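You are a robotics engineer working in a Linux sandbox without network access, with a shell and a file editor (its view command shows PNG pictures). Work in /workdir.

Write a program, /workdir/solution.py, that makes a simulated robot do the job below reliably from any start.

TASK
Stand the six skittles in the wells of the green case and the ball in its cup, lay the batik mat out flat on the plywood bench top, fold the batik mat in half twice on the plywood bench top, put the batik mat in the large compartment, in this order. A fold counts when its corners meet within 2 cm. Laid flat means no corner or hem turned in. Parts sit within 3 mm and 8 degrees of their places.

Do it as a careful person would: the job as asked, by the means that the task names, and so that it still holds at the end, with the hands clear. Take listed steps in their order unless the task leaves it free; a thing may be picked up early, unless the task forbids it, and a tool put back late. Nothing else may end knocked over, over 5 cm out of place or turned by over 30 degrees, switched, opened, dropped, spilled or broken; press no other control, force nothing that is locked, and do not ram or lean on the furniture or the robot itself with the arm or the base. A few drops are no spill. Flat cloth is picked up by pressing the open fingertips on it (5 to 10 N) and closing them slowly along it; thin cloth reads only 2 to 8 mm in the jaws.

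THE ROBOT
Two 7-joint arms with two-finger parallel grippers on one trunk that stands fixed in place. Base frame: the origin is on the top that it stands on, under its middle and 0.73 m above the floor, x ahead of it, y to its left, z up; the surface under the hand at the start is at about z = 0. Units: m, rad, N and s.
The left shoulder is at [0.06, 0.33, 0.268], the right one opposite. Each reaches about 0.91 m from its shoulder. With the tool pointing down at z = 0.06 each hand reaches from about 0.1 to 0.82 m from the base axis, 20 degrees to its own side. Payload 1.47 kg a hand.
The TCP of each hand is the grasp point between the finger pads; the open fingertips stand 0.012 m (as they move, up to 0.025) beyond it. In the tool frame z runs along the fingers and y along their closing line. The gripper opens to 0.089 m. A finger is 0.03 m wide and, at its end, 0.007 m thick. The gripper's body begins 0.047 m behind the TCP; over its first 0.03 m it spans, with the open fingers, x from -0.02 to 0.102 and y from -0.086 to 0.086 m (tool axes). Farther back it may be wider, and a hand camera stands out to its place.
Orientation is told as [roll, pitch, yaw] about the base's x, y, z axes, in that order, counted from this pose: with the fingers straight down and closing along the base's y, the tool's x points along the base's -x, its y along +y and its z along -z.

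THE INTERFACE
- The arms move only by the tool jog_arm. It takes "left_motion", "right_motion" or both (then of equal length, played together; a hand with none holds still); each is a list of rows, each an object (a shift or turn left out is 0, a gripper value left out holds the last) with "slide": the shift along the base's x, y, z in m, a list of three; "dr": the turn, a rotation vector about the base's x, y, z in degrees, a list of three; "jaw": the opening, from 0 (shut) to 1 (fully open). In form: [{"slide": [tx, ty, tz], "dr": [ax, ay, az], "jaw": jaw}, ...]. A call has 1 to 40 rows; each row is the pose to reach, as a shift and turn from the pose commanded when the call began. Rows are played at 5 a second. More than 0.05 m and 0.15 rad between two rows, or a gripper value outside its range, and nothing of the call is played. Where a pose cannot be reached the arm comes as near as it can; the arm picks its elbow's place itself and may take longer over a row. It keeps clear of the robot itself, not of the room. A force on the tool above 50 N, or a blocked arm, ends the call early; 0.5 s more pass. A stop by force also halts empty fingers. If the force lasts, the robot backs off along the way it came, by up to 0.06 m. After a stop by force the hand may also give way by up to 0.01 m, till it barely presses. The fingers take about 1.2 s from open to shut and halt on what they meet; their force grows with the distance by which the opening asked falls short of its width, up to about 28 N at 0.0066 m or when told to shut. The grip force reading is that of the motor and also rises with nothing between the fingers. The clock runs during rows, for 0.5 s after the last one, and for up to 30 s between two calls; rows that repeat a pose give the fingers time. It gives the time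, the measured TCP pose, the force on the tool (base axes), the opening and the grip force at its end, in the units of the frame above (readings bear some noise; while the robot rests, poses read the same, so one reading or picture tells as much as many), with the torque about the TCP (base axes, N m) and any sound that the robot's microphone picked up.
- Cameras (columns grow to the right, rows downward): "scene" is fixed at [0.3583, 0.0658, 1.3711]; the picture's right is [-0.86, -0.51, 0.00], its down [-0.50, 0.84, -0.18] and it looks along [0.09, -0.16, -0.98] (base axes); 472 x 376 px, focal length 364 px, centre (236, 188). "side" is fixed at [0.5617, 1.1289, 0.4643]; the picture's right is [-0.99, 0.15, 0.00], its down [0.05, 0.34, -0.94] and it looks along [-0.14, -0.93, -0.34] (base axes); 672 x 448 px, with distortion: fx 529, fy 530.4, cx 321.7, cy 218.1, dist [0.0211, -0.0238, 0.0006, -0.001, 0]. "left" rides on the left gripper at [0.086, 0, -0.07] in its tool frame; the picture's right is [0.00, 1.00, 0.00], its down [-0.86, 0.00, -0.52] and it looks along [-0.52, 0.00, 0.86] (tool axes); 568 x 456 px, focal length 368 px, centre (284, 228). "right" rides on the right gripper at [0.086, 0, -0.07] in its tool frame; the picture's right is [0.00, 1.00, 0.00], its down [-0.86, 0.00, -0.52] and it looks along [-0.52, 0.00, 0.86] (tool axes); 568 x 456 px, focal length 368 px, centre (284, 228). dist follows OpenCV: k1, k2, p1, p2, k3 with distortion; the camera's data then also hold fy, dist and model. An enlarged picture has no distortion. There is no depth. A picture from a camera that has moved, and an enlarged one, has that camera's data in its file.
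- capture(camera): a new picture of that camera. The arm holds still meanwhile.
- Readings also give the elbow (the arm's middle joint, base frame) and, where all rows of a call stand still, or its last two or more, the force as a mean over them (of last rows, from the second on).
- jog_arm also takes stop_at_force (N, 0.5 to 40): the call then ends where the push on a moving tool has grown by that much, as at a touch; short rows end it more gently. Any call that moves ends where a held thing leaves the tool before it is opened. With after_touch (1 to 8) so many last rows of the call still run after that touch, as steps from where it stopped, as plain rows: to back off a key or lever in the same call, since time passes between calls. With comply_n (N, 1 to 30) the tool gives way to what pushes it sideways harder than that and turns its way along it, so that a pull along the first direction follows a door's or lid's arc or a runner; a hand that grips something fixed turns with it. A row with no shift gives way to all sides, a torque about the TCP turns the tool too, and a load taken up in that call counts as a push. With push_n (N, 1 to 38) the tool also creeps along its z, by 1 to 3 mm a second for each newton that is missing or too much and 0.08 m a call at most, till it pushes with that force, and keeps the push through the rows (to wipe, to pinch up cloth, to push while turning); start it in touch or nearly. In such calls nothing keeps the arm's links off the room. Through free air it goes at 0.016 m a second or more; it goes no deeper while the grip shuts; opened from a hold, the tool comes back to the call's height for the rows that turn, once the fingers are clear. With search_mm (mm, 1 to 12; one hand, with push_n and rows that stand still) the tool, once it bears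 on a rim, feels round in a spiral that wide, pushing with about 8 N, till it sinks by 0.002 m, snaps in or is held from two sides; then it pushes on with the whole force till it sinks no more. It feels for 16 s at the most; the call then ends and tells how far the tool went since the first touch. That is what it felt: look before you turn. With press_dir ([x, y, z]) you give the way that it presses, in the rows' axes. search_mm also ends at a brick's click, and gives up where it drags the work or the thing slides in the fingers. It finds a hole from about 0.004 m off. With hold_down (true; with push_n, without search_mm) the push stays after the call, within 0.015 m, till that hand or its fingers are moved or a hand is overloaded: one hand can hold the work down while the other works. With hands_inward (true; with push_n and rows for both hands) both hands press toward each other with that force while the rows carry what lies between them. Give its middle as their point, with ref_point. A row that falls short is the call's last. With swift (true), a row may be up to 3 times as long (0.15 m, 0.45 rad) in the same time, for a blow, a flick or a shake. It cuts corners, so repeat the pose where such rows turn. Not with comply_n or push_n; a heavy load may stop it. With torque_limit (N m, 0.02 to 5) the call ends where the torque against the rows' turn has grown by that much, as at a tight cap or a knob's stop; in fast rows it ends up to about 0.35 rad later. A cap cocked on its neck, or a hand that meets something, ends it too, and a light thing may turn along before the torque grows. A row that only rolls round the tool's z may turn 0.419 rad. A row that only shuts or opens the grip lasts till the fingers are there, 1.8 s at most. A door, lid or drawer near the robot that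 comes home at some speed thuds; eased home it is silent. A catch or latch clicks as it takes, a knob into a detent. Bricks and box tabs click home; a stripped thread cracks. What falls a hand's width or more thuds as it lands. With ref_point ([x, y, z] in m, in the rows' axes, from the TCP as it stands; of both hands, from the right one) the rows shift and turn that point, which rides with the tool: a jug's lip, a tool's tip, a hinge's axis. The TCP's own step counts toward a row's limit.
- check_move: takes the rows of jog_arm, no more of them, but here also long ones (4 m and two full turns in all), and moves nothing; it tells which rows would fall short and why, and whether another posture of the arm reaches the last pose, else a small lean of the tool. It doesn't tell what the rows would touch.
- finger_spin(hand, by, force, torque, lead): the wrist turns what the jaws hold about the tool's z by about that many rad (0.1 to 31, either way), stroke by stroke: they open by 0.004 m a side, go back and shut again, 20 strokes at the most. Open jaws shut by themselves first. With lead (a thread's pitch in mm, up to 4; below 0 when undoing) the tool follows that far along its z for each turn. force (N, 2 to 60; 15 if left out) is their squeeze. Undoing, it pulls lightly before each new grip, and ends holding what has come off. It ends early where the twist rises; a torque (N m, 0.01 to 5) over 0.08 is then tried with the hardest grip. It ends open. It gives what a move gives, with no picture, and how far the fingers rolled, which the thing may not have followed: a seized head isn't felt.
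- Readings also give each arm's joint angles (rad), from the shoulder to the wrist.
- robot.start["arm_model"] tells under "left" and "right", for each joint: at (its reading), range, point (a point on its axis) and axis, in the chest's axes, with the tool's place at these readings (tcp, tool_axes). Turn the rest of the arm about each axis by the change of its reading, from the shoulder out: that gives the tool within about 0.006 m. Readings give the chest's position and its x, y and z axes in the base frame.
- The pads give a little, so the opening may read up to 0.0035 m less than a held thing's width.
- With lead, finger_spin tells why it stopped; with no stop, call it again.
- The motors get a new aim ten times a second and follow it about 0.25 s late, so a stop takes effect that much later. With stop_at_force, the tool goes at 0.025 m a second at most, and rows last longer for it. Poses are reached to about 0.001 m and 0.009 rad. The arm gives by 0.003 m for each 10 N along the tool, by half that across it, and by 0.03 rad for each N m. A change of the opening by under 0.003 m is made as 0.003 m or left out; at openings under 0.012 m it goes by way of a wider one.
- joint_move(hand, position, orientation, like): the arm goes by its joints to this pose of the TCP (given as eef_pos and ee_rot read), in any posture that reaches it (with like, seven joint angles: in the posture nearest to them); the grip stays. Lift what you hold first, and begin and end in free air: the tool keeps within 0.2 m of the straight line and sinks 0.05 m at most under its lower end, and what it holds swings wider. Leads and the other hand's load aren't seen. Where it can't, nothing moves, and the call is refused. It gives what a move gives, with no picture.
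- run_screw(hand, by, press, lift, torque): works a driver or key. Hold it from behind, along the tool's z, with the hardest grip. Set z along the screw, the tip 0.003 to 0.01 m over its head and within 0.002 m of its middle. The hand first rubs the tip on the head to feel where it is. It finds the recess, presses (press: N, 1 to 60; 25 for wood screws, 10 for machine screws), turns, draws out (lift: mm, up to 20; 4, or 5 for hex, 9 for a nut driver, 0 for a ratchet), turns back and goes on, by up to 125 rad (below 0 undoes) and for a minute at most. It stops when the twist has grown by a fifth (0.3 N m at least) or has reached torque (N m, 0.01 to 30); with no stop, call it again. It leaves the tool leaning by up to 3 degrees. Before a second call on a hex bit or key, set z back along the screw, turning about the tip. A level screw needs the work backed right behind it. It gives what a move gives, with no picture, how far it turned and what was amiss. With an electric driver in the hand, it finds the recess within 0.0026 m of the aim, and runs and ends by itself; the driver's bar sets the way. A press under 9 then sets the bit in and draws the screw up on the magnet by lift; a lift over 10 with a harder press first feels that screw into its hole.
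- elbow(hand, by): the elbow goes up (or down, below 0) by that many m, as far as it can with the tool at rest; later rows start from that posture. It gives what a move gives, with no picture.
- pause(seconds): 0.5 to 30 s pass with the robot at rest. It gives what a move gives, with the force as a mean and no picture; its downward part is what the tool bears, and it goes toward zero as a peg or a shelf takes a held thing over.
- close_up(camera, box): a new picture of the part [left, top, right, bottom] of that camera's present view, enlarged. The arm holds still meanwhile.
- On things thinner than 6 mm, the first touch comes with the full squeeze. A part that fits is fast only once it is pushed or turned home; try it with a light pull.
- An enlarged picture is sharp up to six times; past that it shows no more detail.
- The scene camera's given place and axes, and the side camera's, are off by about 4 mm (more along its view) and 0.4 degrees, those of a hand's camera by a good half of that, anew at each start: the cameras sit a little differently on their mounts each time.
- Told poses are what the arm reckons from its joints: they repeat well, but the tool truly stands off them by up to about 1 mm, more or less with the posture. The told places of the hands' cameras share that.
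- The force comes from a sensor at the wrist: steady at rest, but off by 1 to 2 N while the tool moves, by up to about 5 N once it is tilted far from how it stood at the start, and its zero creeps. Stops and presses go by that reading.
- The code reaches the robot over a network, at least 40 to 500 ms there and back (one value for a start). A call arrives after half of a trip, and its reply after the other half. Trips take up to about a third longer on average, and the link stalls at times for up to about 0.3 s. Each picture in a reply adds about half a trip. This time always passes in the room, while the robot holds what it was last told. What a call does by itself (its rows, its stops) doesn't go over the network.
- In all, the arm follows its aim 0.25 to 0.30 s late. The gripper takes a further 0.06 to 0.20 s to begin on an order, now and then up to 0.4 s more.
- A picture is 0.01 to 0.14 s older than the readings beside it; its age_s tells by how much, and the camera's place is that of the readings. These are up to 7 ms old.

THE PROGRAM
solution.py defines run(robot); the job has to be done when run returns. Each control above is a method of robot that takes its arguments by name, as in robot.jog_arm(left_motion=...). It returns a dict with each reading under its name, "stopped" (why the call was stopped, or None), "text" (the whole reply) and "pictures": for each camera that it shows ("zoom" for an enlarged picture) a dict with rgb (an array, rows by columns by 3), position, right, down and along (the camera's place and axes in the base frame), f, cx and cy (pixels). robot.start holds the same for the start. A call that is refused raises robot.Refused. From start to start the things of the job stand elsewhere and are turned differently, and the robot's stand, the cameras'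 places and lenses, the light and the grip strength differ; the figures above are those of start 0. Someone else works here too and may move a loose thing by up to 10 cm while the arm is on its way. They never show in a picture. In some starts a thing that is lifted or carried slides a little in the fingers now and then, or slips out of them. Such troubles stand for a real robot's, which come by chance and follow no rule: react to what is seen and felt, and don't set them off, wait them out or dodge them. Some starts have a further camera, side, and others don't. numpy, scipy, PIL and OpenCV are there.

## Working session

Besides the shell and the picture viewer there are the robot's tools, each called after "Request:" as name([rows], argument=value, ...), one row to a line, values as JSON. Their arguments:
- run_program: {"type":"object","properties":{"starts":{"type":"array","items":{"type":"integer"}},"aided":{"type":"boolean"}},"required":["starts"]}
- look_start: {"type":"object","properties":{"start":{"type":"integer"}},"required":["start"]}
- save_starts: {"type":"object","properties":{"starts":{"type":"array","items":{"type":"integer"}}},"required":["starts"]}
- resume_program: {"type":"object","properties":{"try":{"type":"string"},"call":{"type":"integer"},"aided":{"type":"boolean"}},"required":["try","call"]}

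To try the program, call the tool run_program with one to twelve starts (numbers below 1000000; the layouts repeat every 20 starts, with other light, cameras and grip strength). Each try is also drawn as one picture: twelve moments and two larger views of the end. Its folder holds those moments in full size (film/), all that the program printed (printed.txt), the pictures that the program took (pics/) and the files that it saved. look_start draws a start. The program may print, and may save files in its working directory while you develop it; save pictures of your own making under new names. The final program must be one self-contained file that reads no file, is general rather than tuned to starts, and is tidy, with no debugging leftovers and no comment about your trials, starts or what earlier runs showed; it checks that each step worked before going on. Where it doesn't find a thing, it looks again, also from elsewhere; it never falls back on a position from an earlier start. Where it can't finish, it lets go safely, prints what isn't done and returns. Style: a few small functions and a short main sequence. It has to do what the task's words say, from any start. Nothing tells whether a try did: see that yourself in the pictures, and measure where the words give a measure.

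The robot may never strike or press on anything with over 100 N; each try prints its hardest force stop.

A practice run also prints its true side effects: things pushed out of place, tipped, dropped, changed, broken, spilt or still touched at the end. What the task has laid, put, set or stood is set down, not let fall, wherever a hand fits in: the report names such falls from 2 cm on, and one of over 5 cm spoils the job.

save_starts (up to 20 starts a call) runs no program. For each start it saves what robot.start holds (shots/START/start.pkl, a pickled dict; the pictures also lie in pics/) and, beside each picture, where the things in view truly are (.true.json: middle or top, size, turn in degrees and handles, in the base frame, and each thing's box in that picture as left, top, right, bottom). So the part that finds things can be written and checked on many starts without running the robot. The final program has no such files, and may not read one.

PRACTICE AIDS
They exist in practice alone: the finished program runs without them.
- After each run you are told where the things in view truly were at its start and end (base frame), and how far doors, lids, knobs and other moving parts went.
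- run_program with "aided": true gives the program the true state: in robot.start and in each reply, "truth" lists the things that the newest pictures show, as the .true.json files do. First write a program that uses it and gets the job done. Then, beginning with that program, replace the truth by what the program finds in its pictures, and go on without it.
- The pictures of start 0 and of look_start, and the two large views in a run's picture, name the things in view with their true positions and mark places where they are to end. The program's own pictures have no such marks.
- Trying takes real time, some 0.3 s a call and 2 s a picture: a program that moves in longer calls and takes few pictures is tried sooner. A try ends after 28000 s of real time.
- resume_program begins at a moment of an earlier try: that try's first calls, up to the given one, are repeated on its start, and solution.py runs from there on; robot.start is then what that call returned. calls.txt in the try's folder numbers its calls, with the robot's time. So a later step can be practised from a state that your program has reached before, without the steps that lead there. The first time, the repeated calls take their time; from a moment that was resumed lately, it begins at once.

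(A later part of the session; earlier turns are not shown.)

```bash
cd /workdir; cat dev/parts/a_head* dev/parts/b_arm* dev/parts/c_view* dev/parts/d_bench*
```

```text
import itertools

import cv2
import numpy as np
from scipy import ndimage, optimize
from scipy.spatial.transform import Rotation

HANDS = ("left", "right")
SIDE = {"left": 1, "right": -1}
OTHER = {"left": "right", "right": "left"}
UP = np.array([0.0, 0.0, 1.0])
RIGHT_ANGLE = np.pi / 2
FINGERS_DOWN = np.diag([-1.0, 1.0, -1.0])
FULL_OPENING = 0.0888
FINGERTIP = 0.0245                    # how far the nearly shut fingers reach beyond the TCP
WALL_Y = -0.465                       # the right arm stays on this side of the wall
POLE = np.array([-0.1, 0.0])          # the pole between the arms, at the height of the elbows
SAFE_Z = 0.19                         # a TCP at this height passes over everything on the bench
PARKING = {"left": (0.38, 0.48, 0.48), "right": (0.5, -0.35, 0.64)}


class Trouble(Exception):
    """A step did not work out."""


# ---------------------------------------------------------------- geometry

def unit(v):
    return np.asarray(v, float) / max(np.linalg.norm(v), 1e-12)


def heading(angle):
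    return np.array([np.cos(angle), np.sin(angle)])


def bearing(v):
    return np.arctan2(v[1], v[0])


def left_of(v):
    return np.array([-v[1], v[0]])


def wrap(angle):
    return (angle + np.pi) % (2 * np.pi) - np.pi


def at(xy, z):
    return np.array([xy[0], xy[1], z])


def gap(a, b):
    return float(np.linalg.norm(np.asarray(a) - b))


def turn(vector):
    return cv2.Rodrigues(np.asarray(vector, float))[0]


def turn_between(a, b):
    return Rotation.from_matrix(b @ a.T).as_rotvec()


def tool(camera_side, lean=0.0, toward=0.0):
    """Tool axes: the camera on the given bearing, the fingers leaning toward a bearing."""
    return turn(at(-lean * left_of(heading(toward)), 0)) @ turn(UP * (camera_side + np.pi)) @ FINGERS_DOWN


def between(a, b, step, twist=0.13):
    """How many rows it takes from pose a to pose b."""
    return max(1, int(np.ceil(max(gap(a[0], b[0]) / step, np.linalg.norm(turn_between(a[1], b[1])) / twist))))


def line(a, b, rows):
    spin = turn_between(a[1], b[1])
    return [(a[0] + (b[0] - a[0]) * t, turn(spin * t) @ a[1]) for t in np.arange(1, rows + 1) / rows]


def row(a, b, width=None):
    """A row of a call that begins at pose a and reaches pose b."""
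    jaw = {} if width is None else {"jaw": float(np.clip(width / FULL_OPENING, 0, 1))}
    return {"slide": (b[0] - a[0]).tolist(), "dr": np.degrees(turn_between(a[1], b[1])).tolist(), **jaw}



# ---------------------------------------------------------------- the arms

class Arm:
    """Kinematics of one arm, to foresee its posture along a move."""

    def __init__(self, start, hand):
        model, chest = start["arm_model"][hand], np.array(start["chest position"])
        self.zero, self.range = np.array(model["at"]), np.array(model["range"])
        self.points, self.axes = model["point"] + chest, np.array([unit(a) for a in model["axis"]])
        self.tcp, self.tool_axes = model["tcp"] + chest, np.array(model["tool_axes"]).T
        self.shoulder = self.points[0]
        self.swivels = (0.65, 0.85, 0.45, 1.05, 0.25) if hand == "right" else (0.0, 0.3, -0.3)

    def outward(self, p):
        return bearing(p[:2] - self.shoulder[:2])

    def twist(self, p, camera_side):
        """How far the wrist is turned from the middle of its range with the camera on this bearing."""
        return wrap(camera_side - self.outward(p) + self.swivels[0])

    def radius(self, p):
        return np.linalg.norm(np.asarray(p)[..., :2] - self.shoulder[:2], axis=-1)

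    def leaning(self, place, axes):
        """A pose with the tool leaning outward as far as the arm needs to reach it."""
        for lean in np.radians(np.arange(0, 61, 3)):
            leant = turn(at(-lean * left_of(heading(self.outward(place))), 0)) @ axes
            if gap(place - 0.25 * leant[:, 2], self.shoulder) < 0.705:
                break
        return place, leant

    def forward(self, q):
        rot, shift, points, axes = np.eye(3), np.zeros(3), np.zeros((7, 3)), np.zeros((7, 3))
        for i in range(7):
            points[i], axes[i] = rot @ self.points[i] + shift, rot @ self.axes[i]
            step = turn(axes[i] * (q[i] - self.zero[i]))
            rot, shift = step @ rot, step @ (shift - points[i]) + points[i]
        return rot @ self.tcp + shift, rot @ self.tool_axes, points, axes

    def solve(self, q, pose, swivel=None):
        """The joint angles nearest to q for a pose, with the elbow swung left by swivel; or None."""
        q = np.array(q, float)
        for _ in range(40):
            p, rot, points, axes = self.forward(q)
            error = np.r_[pose[0] - p, turn_between(rot, pose[1])]
            jacobian = np.vstack([np.cross(axes, p - points).T, axes.T])
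            if swivel is not None:
                reach, upper = unit(points[4] - points[0]), points[3] - points[0]
                side = unit(np.cross(UP, reach))
                error = np.r_[error, np.linalg.norm(np.cross(reach, upper)) * np.sin(swivel) - side @ upper]
                jacobian = np.vstack([jacobian, np.r_[np.cross(axes[:3], points[3] - points[:3]) @ side, np.zeros(4)]])
            if np.abs(error[:6]).max() < 3e-4 and np.abs(error).max() < 3e-3:
                return q
            change = jacobian.T @ np.linalg.solve(jacobian @ jacobian.T + 1e-4 * np.eye(len(error)), error)
            q += change * min(1.0, 0.4 / np.abs(change).max())
        return None

    def swivel(self, q):
        """How far the elbow is swung to the left of its highest place."""
        points = self.forward(q)[2]
        reach, upper = unit(points[4] - points[0]), points[3] - points[0]
        side = unit(np.cross(UP, reach))
        return np.arctan2(side @ upper, np.cross(reach, side) @ upper)

    def strayed(self, q):
        """Whether the right elbow has drifted toward the wall or the pole."""
        swivel = self.swivel(q)
        return self.swivels[0] and (swivel < 0.35 or swivel > 0.7 and gap(self.forward(q)[2][3, :2], POLE) < 0.17)

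    def tucked(self, q):
        """The posture with a strayed elbow swung back, else q itself."""
        if self.strayed(q):
            better = self.solve(q, self.forward(q)[:2], 0.7 if self.swivel(q) < 0.5 else 0.45)
            if self.sound(better):
                return better
        return q

    def clearance(self, q):
        """How far the arm's links stay from the wall, the pole and the things on the bench."""
        _, _, points, axes = self.forward(q)
        knuckle = points[4] + axes[4] * ((points[3] - points[4]) @ axes[4])
        widest = min(min(points[3, 1], knuckle[1]) - 0.07 * axes[3, 1], points[4, 1] - 0.05 * axes[5, 1]) - 0.055
        return min(widest - WALL_Y, points[3, 2] - 0.2, gap(points[3, :2], POLE) - 0.14)

    def sound(self, q, margin=0.0):
        if q is None or q[3] < 0.6 or min((q - self.range[:, 0]).min(), (self.range[:, 1] - q).min()) < 0.08:
            return False
        return self.clearance(q) > margin

    def follow(self, q, poses, margin=0.0):
        """The posture after the arm has followed these poses from q, or None if it can't."""
        for pose in poses:
            q = self.solve(self.tucked(q), pose)
            if not self.sound(q, margin):
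                return None
        return q

    def rows_till_tuck(self, q, poses):
        """How many of these poses the arm can follow before its elbow needs seeing to."""
        for rows, pose in enumerate(poses, 1):
            q = self.solve(q, pose)
            if q is None or self.strayed(q):
                return rows
        return len(poses)

    def postures(self, pose, now):
        """Sound elbow-up postures for a pose, the preferred ones first."""
        wrist = pose[0] - 0.25 * pose[1][:, 2]
        if gap(wrist, self.shoulder) > 0.73:
            return
        seed = np.array([np.sign(self.axes[0, 2]) * self.outward(wrist), 0.1, 0, 1.8, 0, 1.25, 0])
        _, rot, _, axes = self.forward(seed)
        seed[6] = np.arctan2(np.cross(rot[:, 0], pose[1][:, 0]) @ axes[6], rot[:, 0] @ pose[1][:, 0])
        for swivel in self.swivels:
            q = self.solve(seed, pose, swivel)
            if q is not None:
                twins = [np.r_[wrap(t[:3]), t[3:6], wrap(t[6])] for t in (q, np.r_[q[0] + np.pi, -q[1], q[2] + np.pi, q[3:]])]
                yield from sorted(filter(self.sound, twins), key=lambda t: gap(t, now))

    def posture(self, pose, now, then=()):
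        """A posture for a pose that is safely reached from `now` and lets the poses in `then` follow, or None."""
        least = min(self.clearance(now), 0) - 0.002
        safe = [q for q in self.postures(pose, now)
                if all(self.clearance(now + t * (q - now)) > least for t in np.linspace(0, 1, 12))]
        return next((q for margin in (0.02, 0) for q in safe if self.follow(q, then, margin) is not None), None)


class Rig:
    """The robot: its latest readings, checked moves and pictures."""

    def __init__(self, robot):
        self.robot, self.now = robot, robot.start
        self.arms = {hand: Arm(robot.start, hand) for hand in HANDS}
        self.scene = robot.start["pictures"]["scene"]
        self.errors = {"scene": np.zeros(3), **{hand: sideways_error(robot.start["pictures"][hand]) for hand in HANDS}}

    def pose(self, hand):
        return (np.array(self.now[hand + "_eef_pos"]),
                Rotation.from_euler("xyz", self.now[hand + "_ee_rot"]).as_matrix() @ FINGERS_DOWN)

    def place(self, hand):
        return self.pose(hand)[0]

    def joints(self, hand):
        return np.array(self.now[hand + "_joint angles"])

    def opening(self, hand):
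        return self.now[hand + "_opening"]

    def order(self, name, **arguments):
        try:
            reply = getattr(self.robot, name)(**arguments)
        except self.robot.Refused as refusal:
            raise Trouble(f"{name} was refused: {refusal}")
        if "left_eef_pos" in reply:
            self.now = reply
        return reply

    def picture(self, camera):
        return remount(self.order("capture", camera=camera)["pictures"][camera], self.errors[camera])

    def close_up(self, place, radius):
        """An enlarged scene picture of a round patch of the bench."""
        size = np.array(self.scene["rgb"].shape[1::-1])
        rim = project(self.scene, [at(place + radius * heading(a), 0) for a in np.arange(0, 6.28, 0.5)])
        half = size / 2 * min(1.0, (np.ptp(rim, axis=0) / size).max())
        middle = np.clip((rim.min(0) + rim.max(0)) / 2, half, size - half)
        box = np.r_[middle - half, middle + half].round().astype(int).tolist()
        return remount(self.order("close_up", camera="scene", box=box)["pictures"]["zoom"], self.errors["scene"])

    def jaws(self, widths, rows=1, rest=0, poses=None, **options):
        """Take the fingers to {hand: opening} in even steps, then rest. The hands follow {hand: pose for an opening}."""
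        motions = {}
        for hand, width in widths.items():
            steps = np.r_[np.linspace(self.opening(hand), width, rows + 1), [width] * rest]
            path = [poses[hand](step) if poses else self.pose(hand) for step in steps]
            motions[hand + "_motion"] = [row(path[0], pose, step) for pose, step in zip(path[1:], steps[1:])]
        return not self.order("jog_arm", **motions, **options)["stopped"]

    def tuck(self, hand):
        """Swing a strayed elbow back, with the tool at rest."""
        arm, q = self.arms[hand], self.joints(hand)
        rise = arm.forward(arm.tucked(q))[2][3, 2] - arm.forward(q)[2][3, 2]
        if abs(rise) > 0.01 and arm.swivel(q) > 0.08:
            self.order("elbow", hand=hand, by=float(rise))

    def swing(self, hand, pose, then=()):
        """Go by the joints through free air, into a posture that suits the poses that come next."""
        q = self.arms[hand].posture(pose, self.joints(hand), then)
        if q is None:
            raise Trouble(f"the {hand} hand can't reach {np.round(pose[0], 2)}")
        angles = Rotation.from_matrix(pose[1] @ FINGERS_DOWN).as_euler("xyz")
        self.order("joint_move", hand=hand, position=pose[0].tolist(), orientation=angles.tolist(), like=q.tolist())
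        if gap(self.place(hand), pose[0]) > 0.01:
            raise Trouble(f"the {hand} hand was held up on its way")

    def paths(self, waypoints, step):
        """One pose a row for each hand, along straight lines through waypoints {hand: (place, axes)}."""
        here = {hand: self.pose(hand) for hand in HANDS if any(hand in w for w in waypoints)}
        paths = {hand: [] for hand in here}
        for waypoint in waypoints:
            goal = {hand: tuple(old if new is None else np.array(new, float)
                                for old, new in zip(here[hand], waypoint.get(hand, (None, None)))) for hand in here}
            rows = max(between(here[hand], goal[hand], step) for hand in here)
            for hand in here:
                paths[hand] += line(here[hand], goal[hand], rows)
            here = goal
        return paths

    def move(self, *waypoints, step=0.04, width=None, **options):
        """Move along straight lines; tells whether the hands got there unstopped."""
        paths = self.paths(waypoints, step)
        for hand, path in paths.items():
            low = self.place(hand)[2] < 0.09
            if self.arms[hand].follow(self.joints(hand), path, -0.01 * low) is None:
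                if low:
                    raise Trouble(f"the {hand} arm can't follow its path")
                self.swing(hand, self.pose(hand), path)
        while any(paths.values()):
            for hand in paths:
                self.tuck(hand)
            rows = min(self.arms[hand].rows_till_tuck(self.joints(hand), path[:40]) for hand, path in paths.items())
            motions = {hand + "_motion": [row(self.pose(hand), pose, width) for pose in path[:rows]]
                       for hand, path in paths.items()}
            reply = self.order("jog_arm", **motions, **options)
            if reply["stopped"] or any(gap(self.place(hand), path[rows - 1][0]) > 0.008 for hand, path in paths.items()):
                return False
            paths = {hand: path[rows:] for hand, path in paths.items()}
        return True

    def go(self, *waypoints, **options):
        """A move that must not be stopped."""
        if not self.move(*waypoints, **options):
            raise Trouble(f"a move ended early ({self.now.get('stopped') or 'it fell short'})")

    def rise(self, hands, z):
        low = {hand: self.arms[hand].leaning(at(self.place(hand), z), self.pose(hand)[1])
               for hand in hands if self.place(hand)[2] < z - 0.01}
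        if low:
            self.go(low)

    def travel(self, goals, then=None, width=None):
        """Take empty hands over everything on the bench to {hand: (place, axes)}, ready for the poses in `then`."""
        self.rise(goals, SAFE_Z)
        for hand, (place, axes) in goals.items():
            over = self.arms[hand].leaning(at(place, SAFE_Z), axes) if place[2] < SAFE_Z else (place, axes)
            self.swing(hand, over, [(place, axes), *(then or {}).get(hand, [])])
        if width is not None or any(place[2] < SAFE_Z for place, _ in goals.values()):
            self.go(goals, width=width)

    def park(self, *hands):
        """Hold the hands high and to the sides, out of the scene camera's way."""
        goals = {hand: (np.array(PARKING[hand]), tool(0.0, 1.1)) for hand in hands}
        self.travel({hand: goal for hand, goal in goals.items() if gap(self.place(hand), goal[0]) > 0.02})

# ---------------------------------------------------------------- pictures

def project(picture, points):
    d = np.asarray(points) - picture["position"]
    depth = np.maximum(d @ picture["along"], 1e-3)
    return np.stack([picture["cx"] - 0.5 + picture["f"] * (d @ picture["right"]) / depth,
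                     picture["cy"] - 0.5 + picture["f"] * (d @ picture["down"]) / depth], -1)


def sight(picture, pixels):
    """The rays through pixels, not of unit length."""
    pixels = np.asarray(pixels, float) + 0.5 - (picture["cx"], picture["cy"])
    return picture["along"] + (pixels[..., :1] * picture["right"] + pixels[..., 1:] * picture["down"]) / picture["f"]


def on_level(picture, pixels, z):
    rays = sight(picture, pixels)
    return picture["position"][:2] + rays[..., :2] * (z - picture["position"][2]) / np.minimum(rays[..., 2:], -1e-3)


def remount(picture, error):
    """A picture with its camera shifted along its own axes."""
    return dict(picture, position=picture["position"] + error @ [picture["right"], picture["down"], picture["along"]])


def sideways_error(picture):
    """How far a hand's camera sits to the side of its told place, from the mirror line of the fingers."""
    light = picture["rgb"].max(-1).astype(np.float32)
    dark = np.clip(2 - light[int(0.68 * len(light)):] / (0.3 * np.median(light)), 0, 1)
    edges = np.gradient(cv2.GaussianBlur(dark, (0, 0), 1), axis=1)
    shift = min(range(-50, 51), key=lambda s: (edges * np.roll(edges[:, ::-1], s, 1)).sum())
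    return np.array([-0.125 * shift / 2 / picture["f"], 0, 0])


def climb(score, start, steps):
    """The nearby parameters with the highest score."""
    simplex = np.vstack([np.zeros(len(start)), np.eye(len(start))])
    best = optimize.minimize(lambda x: -score(start + x * steps), simplex[0], method="Nelder-Mead",
                             options={"initial_simplex": simplex, "xatol": 0.03, "adaptive": len(start) > 4})
    return start + best.x * steps


def sample(image, pixels):
    pixels = np.asarray(pixels)
    return ndimage.map_coordinates(image, [pixels[..., 1], pixels[..., 0]], order=1, cval=np.nan)


def disc(radius):
    return cv2.getStructuringElement(cv2.MORPH_ELLIPSE, (2 * int(radius) + 1,) * 2)


def tints(picture):
    """Blue over red and blue over green as logarithms, both zero on the plywood; and the brightness."""
    smooth = cv2.GaussianBlur(picture["rgb"].astype(np.float32), (0, 0), 0.7)
    log = np.log(smooth + 6)
    u, v, light = log[..., 2] - log[..., 0], log[..., 2] - log[..., 1], smooth.max(-1)
    rows, columns = np.indices(u.shape)
    x, y = np.moveaxis(on_level(picture, np.stack([columns, rows], -1), 0.0), -1, 0)
    warm = (x > 0.1) & (x < 1.0) & (abs(y) < 0.35) & (u < -0.2) & (u > -1.1) & (v < -0.1) & (v > u) & (light > 45)
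    if warm.sum() < 500:
        return u + 0.55, v + 0.36, light
    counts, edges = np.histogram(u[warm], 36, (-1.1, -0.2))
    wood = warm & (abs(u - edges[counts.argmax()] - 0.0125) < 0.05)
    return u - np.median(u[wood]), v - np.median(v[wood]), light


class Plan:
    """A picture redrawn as a map of a level plane: columns run along x, rows along y."""

    def __init__(self, picture, middle, half, z=0.002, cell=0.001):
        self.cell, self.origin = cell, np.asarray(middle[:2]) - half
        steps = np.arange(int(2 * half / cell)) * cell
        x, y = np.meshgrid(self.origin[0] + steps, self.origin[1] + steps)
        self.pixels = project(picture, np.stack([x, y, np.full_like(x, z)], -1)).astype(np.float32)
        self.u, self.v, self.light = (self.redraw(image) for image in tints(picture))
        self.seen = self.light > 0

    def redraw(self, image):
        return cv2.remap(image.astype(np.float32), self.pixels, None, cv2.INTER_LINEAR)

    def places(self, cells):
        return self.origin + np.asarray(cells) * self.cell

    def read(self, image, places):
        return sample(image.astype(np.float32, copy=False), (np.asarray(places) - self.origin) / self.cell)


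# ---------------------------------------------------------------- the bench

class Bench(Plan):
    """The free part of the bench top, from the scene camera."""

    def __init__(self, rig, picture):
        super().__init__(picture, (0.5, 0.0), 0.7, z=0.005, cell=0.004)
        self.arms = rig.arms
        wood = ((abs(self.u) < 0.12) & (abs(self.v) < 0.1) & (self.light > 30)).astype(np.uint8)
        wood = cv2.morphologyEx(wood, cv2.MORPH_OPEN, disc(5))
        x, y = np.moveaxis(self.places(np.indices(wood.shape)[::-1].transpose(1, 2, 0)), -1, 0)
        free = cv2.fillConvexPoly(np.zeros_like(wood), cv2.convexHull(cv2.findNonZero(wood)), 1)
        free &= (x > 0.125) & (y > WALL_Y) & (y < rig.arms["left"].shoulder[1] + 0.04)
        coloured = ((self.u > 0.25) & (self.v < 0.33 * self.u) & (self.light > 20)).astype(np.uint8)
        for blob in cv2.findContours(cv2.morphologyEx(coloured, cv2.MORPH_OPEN, disc(2)),
                                     cv2.RETR_EXTERNAL, cv2.CHAIN_APPROX_SIMPLE)[0]:
            cv2.fillConvexPoly(free, cv2.convexHull(blob), 0)
        self.room = ndimage.distance_transform_edt(free) * self.cell

    def room_at(self, places):
        return np.nan_to_num(self.read(self.room, np.atleast_2d(places)))

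    def site(self, cover, grips, angles):
        """The frame (origin, ahead) with most room for the points in cover and easy reach to those in grips.

        The first of the angles is preferred."""
        x, y, angle = (g.ravel() for g in np.meshgrid(np.arange(0.2, 0.65, 0.01), np.arange(-0.35, 0.25, 0.01),
                                                      np.radians(angles)))
        origin, ahead = np.c_[x, y], heading(angle).T
        margin = np.full(len(x), 0.06)
        for a, b in cover:
            margin = np.minimum(margin, self.room_at(origin + a * ahead + b * left_of(ahead.T).T) - 0.02)
        for hand, points in grips.items():
            for a, b in points:
                place = origin + a * ahead + b * left_of(ahead.T).T
                own, other = (self.arms[h].radius(place) for h in (hand, OTHER[hand]))
                margin = np.minimum.reduce([margin, own - 0.25, 0.69 - own, other - 0.3, place[:, 1] - WALL_Y - 0.11])
        best = np.argmax(margin - 0.02 * abs(angle - np.radians(angles[0])))
        log("site", origin[best], np.degrees(angle[best]), "margin", margin[best])
        return Frame(origin[best], ahead[best])


class Frame:
    """A place and a direction on the bench."""

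    def __init__(self, origin, ahead):
        self.origin, self.ahead, self.left = np.asarray(origin, float), unit(ahead), left_of(unit(ahead))

    def __call__(self, ahead, left):
        return self.origin + ahead * self.ahead + left * self.left

    def local(self, points):
        return (np.asarray(points) - self.origin) @ np.c_[self.ahead, self.left]

    def world(self, points):
        """Points in space, given as ahead, left and height."""
        return np.c_[self.origin + points[:, :2] @ [self.ahead, self.left], points[:, 2]]

    def moved(self, change):
        return Frame(self.origin + change[:2], heading(bearing(self.ahead) + change[2]))
```

```bash
cd /workdir; cat dev/parts/m_matview* dev/parts/n_cloth*
```

```text
# ---------------------------------------------------------------- seeing the mat

LONG, SHORT = 0.41, 0.29              # the mat's sides


class Spot:
    """A point on the mat's outline and the direction into the cloth from it."""

    def __init__(self, tip, inward, score=0.0, alone=False):
        self.tip, self.inward, self.score, self.alone = tip, unit(inward), score, alone
        self.clean = score > 0.8 and alone


class End(Spot):
    """The middle of an end of the flat or folded mat."""

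    def __init__(self, tip, inward, half_width):
        super().__init__(tip, inward)
        self.half_width = half_width


class MatView(Plan):
    """The mat in one picture: its outline and the corners that lie on the bare bench."""

    def __init__(self, picture, middle, half=0.35):
        super().__init__(picture, middle, half)
        self.outline, self.corners = None, []
        indigo = (self.u > 0.5) & (self.v > 0.42) & (self.v > 0.5 * self.u) & (self.light > 12)
        indigo = cv2.morphologyEx(indigo.astype(np.uint8), cv2.MORPH_OPEN, disc(1))
        if indigo.sum() < 200:
            return
        self.blue = np.clip(self.u / np.percentile(self.u[indigo > 0], 70), 0, 1.1)
        green = (self.u > 0.2) & (self.v < 0.3 * self.u)
        printed = (cv2.dilate(indigo, disc(16)) > 0) & (abs(self.u) > 0.12) & ~green & (self.light > 35)
        printed = cv2.erode(cv2.morphologyEx(printed.astype(np.uint8) | indigo, cv2.MORPH_CLOSE, disc(3)), disc(3))
        cloth = (printed > 0) | (self.blue > 0.5) & (cv2.dilate(indigo, disc(2)) > 0)
        cloth = cv2.morphologyEx(cloth.astype(np.uint8), cv2.MORPH_CLOSE, disc(5))
        outlines = cv2.findContours(cloth, cv2.RETR_EXTERNAL, cv2.CHAIN_APPROX_NONE)[0]
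        outlines = [o for o in outlines if cv2.contourArea(o) > 1500 and self.patterned(o)]
        if outlines:
            best = max(outlines, key=cv2.contourArea)
            self.mask = cv2.drawContours(np.zeros_like(indigo), [best], -1, 1, -1)
            self.outline = self.places(best[::-1, 0])
            self.area = self.mask.sum() * self.cell ** 2
            self.middle = self.places(ndimage.center_of_mass(self.mask)[::-1])
            self.whole = not (self.mask & ~ndimage.binary_erosion(self.seen, iterations=4)).any()
            self.corners = self.find_corners()

    def patterned(self, outline):
        inside = cv2.drawContours(np.zeros(self.u.shape, np.uint8), [outline], -1, 1, -1) > 0
        return (self.u[inside] < 0).mean() > 0.02

    def hemmed(self, stations, inward):
        """How clearly (0 to 1) the hem's cream line shows just inside each of these points of the outline."""
        depths = np.arange(-0.005, 0.0155, 0.001)
        profile = np.nan_to_num(self.read(self.blue, stations[:, None] + depths[:, None] * np.atleast_2d(inward)[:, None]))
        dip = np.max([np.minimum(profile[:, k - 3], profile[:, k + 3]) - profile[:, k] for k in range(9, 18)], 0)
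        return np.clip(dip / 0.2, 0, 1) * (profile[:, 7:9].max(1) > 0.65)

    def alone(self, tip, a, b):
        """Whether the bench is bare beside both hems of a corner, where the fingers come down."""
        steps, offs = np.arange(0, 0.046, 0.005)[:, None, None], np.array([0.007, 0.013, 0.019])[:, None]
        beside = np.r_[tip + steps * a - offs * left_of(a), tip + steps * b + offs * left_of(b)]
        return np.nan_to_num(self.read(self.mask, beside)).mean() < 0.06

    def find_corners(self):
        """The corners of the outline, those that best show themselves as the mat's own first."""
        ring, n = self.outline, len(self.outline)
        back, ahead = np.roll(ring, 22, 0) - ring, np.roll(ring, -22, 0) - ring
        inner = np.arctan2(ahead[:, 0] * back[:, 1] - ahead[:, 1] * back[:, 0], (ahead * back).sum(1)) % (2 * np.pi)
        found = []
        for i in np.flatnonzero((inner < 2.3) & (inner == ndimage.minimum_filter1d(inner, 35, mode="wrap"))):
            fits = [self.fit_corner([ring[(i + way * np.arange(skip, skip + 20)) % n] for way in (1, -1)], ring[i])
                    for skip in (4, 13)]
            best = max(filter(None, fits), key=lambda corner: corner.score, default=None)
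            if best and not any(gap(best.tip, corner.tip) < 0.015 for corner in found):
                found.append(best)
        return sorted(found, key=lambda corner: -corner.score - corner.alone)

    def fit_corner(self, sides, apex):
        """The corner between two pieces of the outline that lead away from its apex, or None."""
        ways = [np.linalg.svd(side - side.mean(0))[2][0] for side in sides]
        a, b = (way * np.sign(way @ (side[-1] - side[0])) for way, side in zip(ways, sides))
        if not 0.6 < (bearing(b) - bearing(a)) % (2 * np.pi) < 2.1:
            return None
        tip = sides[0].mean(0) + a * np.linalg.solve(np.c_[a, -b], sides[1].mean(0) - sides[0].mean(0))[0]
        score = min(self.hemmed(sides[0][2:], left_of(a)).mean(), self.hemmed(sides[1][2:], -left_of(b)).mean())
        if gap(tip, apex) < 0.02:
            return Spot(tip + max((apex - tip) @ unit(a + b), 0) * unit(a + b), a + b, score, self.alone(tip, a, b))

    def spot(self, tip):
        """The corner at a point of the outline, or else that point with the way into the cloth."""
        for corner in self.corners:
            if gap(corner.tip, tip) < 0.012:
                return corner
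        cells = self.places(np.argwhere(self.mask)[:, ::-1])
        return Spot(tip, cells[np.linalg.norm(cells - tip, axis=1) < 0.04].mean(0) - tip)

    def match(self, spot):
        """A spot that was seen in another picture, as it lies in this one; None if it isn't there."""
        if self.outline is None:
            return None
        near = self.outline[np.linalg.norm(self.outline - spot.tip, axis=1) < 0.03]
        same = [c for c in self.corners if gap(c.tip, spot.tip) < 0.03 and c.inward @ spot.inward > 0.8
                and c.score > spot.score - 0.6]
        if same:
            return min(same, key=lambda c: gap(c.tip, spot.tip))
        return self.spot(near[np.argmin(near @ spot.inward)]) if len(near) else None

    def match_side(self, spot):
        """A spot on a straight side of the mat that was seen in another picture, as it lies in this one."""
        if self.outline is None:
            return None
        depth, along = ((self.outline - spot.tip) @ np.c_[spot.inward, left_of(spot.inward)]).T
        near = (abs(depth) < 0.03) & (abs(along) < 0.035)
        if near.sum() < 30:
            return None
        slope, shift = np.polyfit(along[near], depth[near], 1)
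        return Spot(spot.tip + shift * spot.inward, spot.inward - slope * left_of(spot.inward))

    def match_end(self, spot):
        """The middle of an end of the mat that was seen in another picture, as it lies in this one."""
        end = self.match_side(spot)
        if end is None:
            return None
        depth, along = ((self.outline - end.tip) @ np.c_[spot.inward, left_of(spot.inward)]).T
        sides = [along[(abs(depth - 0.05) < 0.02) & (abs(along - way * spot.half_width) < 0.025)] for way in (1, -1)]
        if min(map(len, sides)) < 15:
            return None
        return End(end.tip + np.mean([np.median(side) for side in sides]) * left_of(spot.inward), spot.inward, spot.half_width)

    def rectangle(self):
        """The rectangle that most of the outline follows: a frame with its long sides running left, and its half sides."""
        middle, sides, angle = cv2.minAreaRect(np.float32(self.outline * 1000))
        rough = Frame(np.array(middle) / 1000, heading(np.radians(angle + 90 * (sides[0] > sides[1]))))
        def fit(x):
            offsets = (abs(rough.moved(x[:3]).local(self.outline[::3])) - x[3:]).max(1)
            return np.exp(-(offsets / 0.004) ** 2).sum() - np.maximum(abs(offsets), 0.004).sum() * 10
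        x = climb(fit, np.r_[0, 0, 0, np.sort(sides) / 2000 - 0.002], np.array([0.003, 0.003, 0.015, 0.003, 0.003]))
        return rough.moved(x[:3]), x[3:]

    def flaws(self):
        """How far the outline stays from each corner of its rectangle, and from its sides at most."""
        frame, half = self.rectangle()
        outline = frame.local(self.outline)
        corners = [np.linalg.norm(outline - half * (i, j), axis=1).min() for i in (-1, 1) for j in (-1, 1)]
        return np.reshape(corners, (2, 2)), abs((abs(outline) - half).max(1)).max()

    def bare_stretch(self):
        """The longest stretch of the outline along which no hem shows."""
        ring = ndimage.gaussian_filter1d(self.outline, 3, axis=0, mode="wrap")
        along = np.roll(ring, -5, 0) - np.roll(ring, 5, 0)
        bare = self.hemmed(ring, left_of(along.T).T / np.linalg.norm(along, axis=1, keepdims=True)) < 0.5
        bare = ndimage.uniform_filter1d(bare.astype(float), 15, mode="wrap") > 0.6
        runs = ndimage.label(np.r_[bare, bare])[0]
        return np.bincount(runs.ravel())[1:].max(initial=0) * self.cell

    def lies_flat(self, slack=1):
        corners, sides = self.flaws()
        return (self.area > 0.96 * LONG * SHORT and max(corners.max(), sides) < 0.012 * slack
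                and self.bare_stretch() < 0.04 * slack)

    def lies_folded(self, length, slack=1):
        """Whether the mat lies folded to half its width and this length, with its corners on one another."""
        if max(*abs(2 * self.rectangle()[1] - (SHORT / 2, length)), self.flaws()[1]) > 0.02 * slack:
            return False
        tops = [TopLayer(self, [1]), TopLayer(self, [-1])] if length == LONG else [TopLayer(self)]
        return all(top.hidden < 3 * slack and np.hypot(*top.slip) < 0.018 * slack for top in tops)


class TopLayer:
    """The top layer of the folded mat, found by its print at a loose corner on one of the given ends.

    Its points are told from that corner: along the side and across the end. hidden counts the dots of the print
    that are not where they belong, and slip is how far the corner lies inside those below it."""

    DOTS = np.array([[(0.0275 + 0.0169 * i, 0.0245 + 0.0161 * j) for j in range(7)] for i in range(5)])
    BORDER = np.array([point for t in np.linspace(0.02, 0.1, 15) for point in ((t, 0.013), (0.015, t))])

    def __init__(self, view, ends=(1, -1)):
        orange = cv2.GaussianBlur(np.clip((0.15 - view.u) / 0.4, 0, 1) * view.mask, (0, 0), 1.5)
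        def read(image, points, poses, mirror):
            along, points = heading(poses[:, 2]).T[:, None], points.reshape(-1, 2)
            places = poses[:, None, :2] + points[:, :1] * along + points[:, 1:] * along[..., ::-1] * (-mirror, mirror)
            return np.nan_to_num(view.read(image, places))
        def score(*fit):
            return read(orange, self.DOTS[:, :5], *fit).mean(1) + 2 * read(view.blue, self.BORDER, *fit).mean(1)
        (frame, (short, long)), insets, fits = view.rectangle(), np.arange(-0.006, 0.04, 0.003), []
        for side, end in itertools.product((1, -1), ends):
            poses = np.array([[*frame(side * (short - a), end * (long - b)), bearing(-end * frame.left) + skew]
                              for a in insets for b in insets for skew in np.linspace(-0.16, 0.16, 7)])
            scores = score(poses, -side * end)
            fits.append((scores.max(), poses[scores.argmax()], -side * end))
        _, pose, mirror = max(fits, key=lambda fit: fit[0])
        pose = climb(lambda x: score(x[None], mirror)[0], pose, np.array([0.002, 0.002, 0.03]))
        self.corner, self.axes = pose[:2], np.array([heading(pose[2]), mirror * left_of(heading(pose[2]))])
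        self.hidden = (read(cv2.dilate(orange, disc(4)), self.DOTS, pose[None], mirror) < 0.35).sum()
        along, across = self.axes @ (view.outline - self.corner).T
        lengths, widths = along[abs(across - 0.01) < 0.03], across[abs(along - 0.04) < 0.025]
        short, overhang = -lengths.min(initial=0), 2 * (lengths.max(initial=0) - LONG / 2) * (len(ends) == 2)
        self.slip = np.array([short if short > 0.006 or overhang <= 0 else -overhang,
                              -widths.min(initial=0) - max(widths.max(initial=0) - SHORT / 2, 0)])
        log("top", self.hidden, (1000 * self.slip).round())


def busyness(plan):
    """Large where small dark blue and light warm patches alternate, as in the mat's print."""
    shade, blue = (image - cv2.GaussianBlur(image, (0, 0), 2.5) for image in (np.log(plan.light + 10), plan.u))
    busy = np.sqrt(np.maximum(-shade * blue, 0))
    busy[cv2.dilate(((plan.u > 0.25) & (plan.v < 0.35 * plan.u) | ~plan.seen).astype(np.uint8), disc(2)) > 0] = 0
    return ndimage.percentile_filter(cv2.blur(busy, (3, 3)), 25, 21)


def spot_mat(picture):
    """The middle of the mat in a whole scene picture, or None."""
    plan = Plan(picture, (0.5, 0.0), 0.65, z=0.01, cell=0.003)
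    busy = busyness(plan)
    busy[:, :int((0.14 - plan.origin[0]) / plan.cell)] = 0
    labels = ndimage.label(busy > max(0.35 * busy.max(), 0.02))[0]
    best = labels.flat[busy.argmax()]
    return plan.places(ndimage.center_of_mass(labels == best)[::-1]) if best else None



# ---------------------------------------------------------------- handling the mat

TOUCH_Z = 0.026                       # height of the TCP when the shut fingertips are on the bench
TOUCH_N = 3                           # a touch that drags the upper layers and not the lower ones
UNROLL_Z = 0.06                       # a hem that is let go this high unrolls and falls flat


class Pinch:
    """A small loop of cloth at a corner. One finger comes down outside it, the other so deep inside.

    camera is the side of the closing line that the hand's camera is on, 1 for left and -1 for right.
    facing is the way into the cloth, as ahead and left of the site, when both hands carry the mat."""

    find, thickness = staticmethod(MatView.match), (0.0014, 0.022)

    def __init__(self, spot, camera, depth=0.034, facing=None, offset=0.0):
        self.spot, self.camera, self.depth, self.facing, self.offset = spot, camera, depth, facing, offset

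    def width(self):
        return self.depth + 0.009

    def place(self):
        return self.spot.tip + (self.depth - self.width() / 2) * self.spot.inward + self.offset

    def axes(self, inward):
        return tool(bearing(inward) + self.camera * RIGHT_ANGLE)

    def pose(self, z):
        """The hand's pose with the fingers open."""
        return at(self.place(), z), self.axes(self.spot.inward)

    def closing(self, width):
        """The hand's pose on the bench when the fingers have closed to this width."""
        return self.pose(TOUCH_Z)


class HemPinch(Pinch):
    """A pinch across a straight hem."""

    find = staticmethod(MatView.match_side)


class StackPinch(Pinch):
    """A pinch across an end of the folded mat. The inner finger stays put on the layers, which are so high,
    and the tool leans so that the outer finger runs on the bench and gathers them all."""

    find, thickness, height = staticmethod(MatView.match_end), (0.0027, 0.0075), 0.002

    def closing(self, width):
        width, inward = max(width, 0.008), self.spot.inward
        lean = np.clip(self.height / (width + 0.007), -0.06, 0.06)
        place = self.spot.tip + (self.depth - width / 2 - FINGERTIP * lean) * inward + self.offset
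        return at(place, TOUCH_Z), tool(bearing(inward) + self.camera * RIGHT_ANGLE, lean, bearing(inward))


class Ironing(StackPinch):
    """The reverse of that pinch: the inner finger pins the layers while the outer one opens out just over them."""

    height = -0.002


class RidgePinch(Pinch):
    """A pinch with both fingers on the cloth, which raises a ridge that runs in from the middle of an end."""

    find = staticmethod(MatView.match_end)

    def width(self):
        return 0.04

    def place(self):
        return self.spot.tip + self.depth * self.spot.inward + self.offset

    def axes(self, inward):
        return tool(bearing(self.camera * inward))


class TuftPinch(RidgePinch):
    """A pinch anywhere on the cloth."""

    find = staticmethod(lambda view, spot: spot)


class Cloth:
    """Taking, carrying and letting go of the mat."""

    def __init__(self, rig, kit):
        self.rig, self.kit, self.held = rig, kit, {}
        self.bench = self.site = self.lanes = None

    def choose_sites(self):
        """Find room to spread the mat, and for each hand a lane to draw it out along."""
        bench = self.bench = Bench(self.rig, self.rig.picture("scene"))
        a, b = SHORT / 2 + 0.015, LONG / 2
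        cover = [(i * a, j * b) for i in np.linspace(-1, 1, 5) for j in np.linspace(-1, 1, 11) if 1 in (abs(i), abs(j))]
        grips = {hand: [(i * a, s * (b - 0.015)) for i in (-1, 1)] for hand, s in SIDE.items()}
        self.site, self.lanes = bench.site(cover, grips, [25, *range(0, 65, 5)]), {}
        for hand, s in SIDE.items():
            cover = [(i * w, s * (0.24 - t)) for t, w in ((0, 0.03), (0.15, 0.07), (0.3, 0.1), (0.48, 0.06)) for i in (-1, 1)]
            grips = {hand: [(0, s * 0.24), (0, -s * 0.2)], OTHER[hand]: [(0, -s * 0.17)]}
            self.lanes[hand] = bench.site(cover, grips, [5, *range(-20, 31, 5)])

    def look(self, around=None):
        """The mat in an enlarged scene picture."""
        for elsewhere in (self.site.origin, self.kit.case.origin, None):
            if around is None:
                around = spot_mat(self.rig.picture("scene"))
            for _ in range(0 if around is None else 3):
                view = MatView(self.rig.close_up(around, 0.27), around)
                show(view)
                if view.outline is None:
                    break
                if view.whole:
                    return view
                around = view.middle
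            around = elsewhere
        raise Trouble("the mat is not to be seen")

    def look_from(self, hand, spot, find):
        """A spot of the mat as the hand's own camera finds it."""
        seen = find(MatView(self.rig.picture(hand), spot.tip, 0.19), spot)
        if seen is None:
            raise Trouble("the mat is no longer where it was")
        log("take", hand, spot.tip, "->", seen.tip, round(np.degrees(bearing(seen.inward))), round(seen.score, 2), seen.alone)
        return seen

    def reaches(self, hand, spot):
        return (0.24 < self.rig.arms[hand].radius(spot.tip) < 0.7 and spot.tip[1] > WALL_Y + 0.09
                and self.bench.room_at(spot.tip) > 0.035)

    def twist(self, hand, pinch):
        place, axes = pinch.pose(0)
        return abs(self.rig.arms[hand].twist(place, bearing(axes[:, 0])))

    def easier(self, hand, pinch, bias=0.0):
        """The pinch with the camera on the side that twists the wrist less, by more than the bias."""
        if self.twist(hand, pinch) > RIGHT_ANGLE + bias:
            pinch.camera *= -1
        return pinch

    def squeeze(self, pinches):
        """Press the open fingers on the bench and close them along it; tells which hands didn't get a proper hold."""
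        rig, widths = self.rig, {hand: pinch.width() for hand, pinch in pinches.items()}
        rig.go({hand: pinch.pose(0.058) for hand, pinch in pinches.items()}, step=0.03, width=max(widths.values()))
        down = {hand: pinch.closing(pinch.width()) for hand, pinch in pinches.items()}
        rig.move({hand: (place + 0.004 * UP, axes) for hand, (place, axes) in down.items()}, stop_at_force=10)
        rig.jaws(widths, rest=4, push_n=7)
        if any(rig.place(hand)[2] > TOUCH_Z + 0.017 for hand in pinches):
            raise Trouble("the fingers came down on something")
        for _ in range(5):
            if rig.jaws(dict.fromkeys(pinches, 0.0), int(1 + max(map(rig.opening, pinches)) / 0.005), 2,
                        {hand: pinch.closing for hand, pinch in pinches.items()}, push_n=7):
                break
        rig.move({hand: (at(rig.place(hand), 0.047), pinch.axes(pinch.spot.inward)) for hand, pinch in pinches.items()})
        return [hand for hand, pinch in pinches.items() if not self.holds(hand, *pinch.thickness)]

    def holds(self, hand, thinnest=0.0007, thickest=0.022):
        return thinnest < self.rig.opening(hand) < thickest

    def take(self, pinches, then=None):
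        """Pinch up the mat at {hand: pinch}, with arms that can go on along {hand: poses}, if these are given."""
        rig = self.rig
        if then is None:
            then = {hand: [self.easier(hand, pinch, 0.9).pose(z) for z in (0.1, 0.02, 0.1, 0.17)] for hand, pinch in pinches.items()}
        rig.travel({hand: pinch.pose(0.17) for hand, pinch in pinches.items()}, then, 0.04)
        for _ in range(5):
            for hand, pinch in pinches.items():
                pinch.spot = self.look_from(hand, pinch.spot, pinch.find)
            self.held.update(pinches)
            pinches = {hand: pinches[hand] for hand in self.squeeze(pinches)}
            if not pinches:
                return
            self.let_go(*pinches, height=0.17)
            for pinch in pinches.values():
                pinch.depth += 0.003
        raise Trouble("the mat could not be pinched")

    def carry(self, *waypoints, **options):
        self.rig.go(*waypoints, **options)
        if not all(map(self.holds, self.held)):
            raise Trouble("the mat slipped out of the fingers")

    def let_go(self, *hands, height=SAFE_Z, width=FULL_OPENING):
        """Open the fingers close over the bench and lift them out."""
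        rig = self.rig
        if any(rig.place(hand)[2] > UNROLL_Z + 0.02 for hand in hands):
            rig.move({hand: (at(rig.place(hand), UNROLL_Z), None) for hand in hands})
        rig.jaws({hand: min(self.held.pop(hand).width(), width) for hand in hands}, rows=3)
        rig.rise(hands, height)

    def comb(self, spots, z=TOUCH_Z + 0.004):
        """Stroke the shut fingertips out toward the corners at {hand: spot}, just over the cloth, and press them down."""
        rig = self.rig
        pinches = {hand: self.easier(hand, Pinch(spot, 1)) for hand, spot in spots.items()}
        def over(depth, z):
            return {hand: (at(spot.tip + depth * spot.inward, z), pinches[hand].axes(spot.inward)) for hand, spot in spots.items()}
        rig.travel(over(0.065, 0.06), {hand: [pose] for hand, pose in over(0.015, 0.02).items()}, 0.0)
        rig.go(over(0.065, z), step=0.015)
        for depth in (0.032, 0.016):
            rig.move(over(depth, z), step=0.006)
            rig.jaws(dict.fromkeys(spots, 0.0), rest=14, push_n=10)
            rig.move(over(depth, z + 0.008))
            rig.move(over(depth, z))
        rig.rise(spots, 0.06)

    def span(self):
        return gap(self.rig.place("left"), self.rig.place("right"))

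    def both(self, ahead, span, z):
        """Both hands over the site, so far apart."""
        site, poses = self.site, {}
        for hand, s in SIDE.items():
            pinch = self.held[hand]
            inward = site(*(pinch.facing or (0, -s))) - site.origin
            poses[hand] = self.rig.arms[hand].leaning(at(site(ahead, s * span / 2), z), pinch.axes(inward))
        return poses

    def stretch(self):
        """Lift the mat between both hands and draw them apart till it is taut; gives their distance."""
        span = min(self.span(), 0.42) - 0.02
        self.rig.rise(HANDS, 0.12)
        self.carry(self.both(0, span, 0.3))
        self.rig.move(self.both(0, 0.48, 0.3), stop_at_force=3)
        log("span", self.span())
        true_mat()
        return self.span()

    def lay(self, span, drop, way, end, low=UNROLL_Z):
        """Draw the mat that hangs so far down between both hands onto the site, moving ahead (1) or back (-1)."""
        def short_of(distance, z):
            return self.both(end - way * distance, span, z)
        self.carry(short_of(drop + 0.04, drop + 0.05))
        self.carry(short_of(drop + 0.04, drop + 0.033), short_of(drop - 0.025, drop + 0.005),
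                   short_of(0.015, low + 0.01), short_of(0, low), step=0.025)
```

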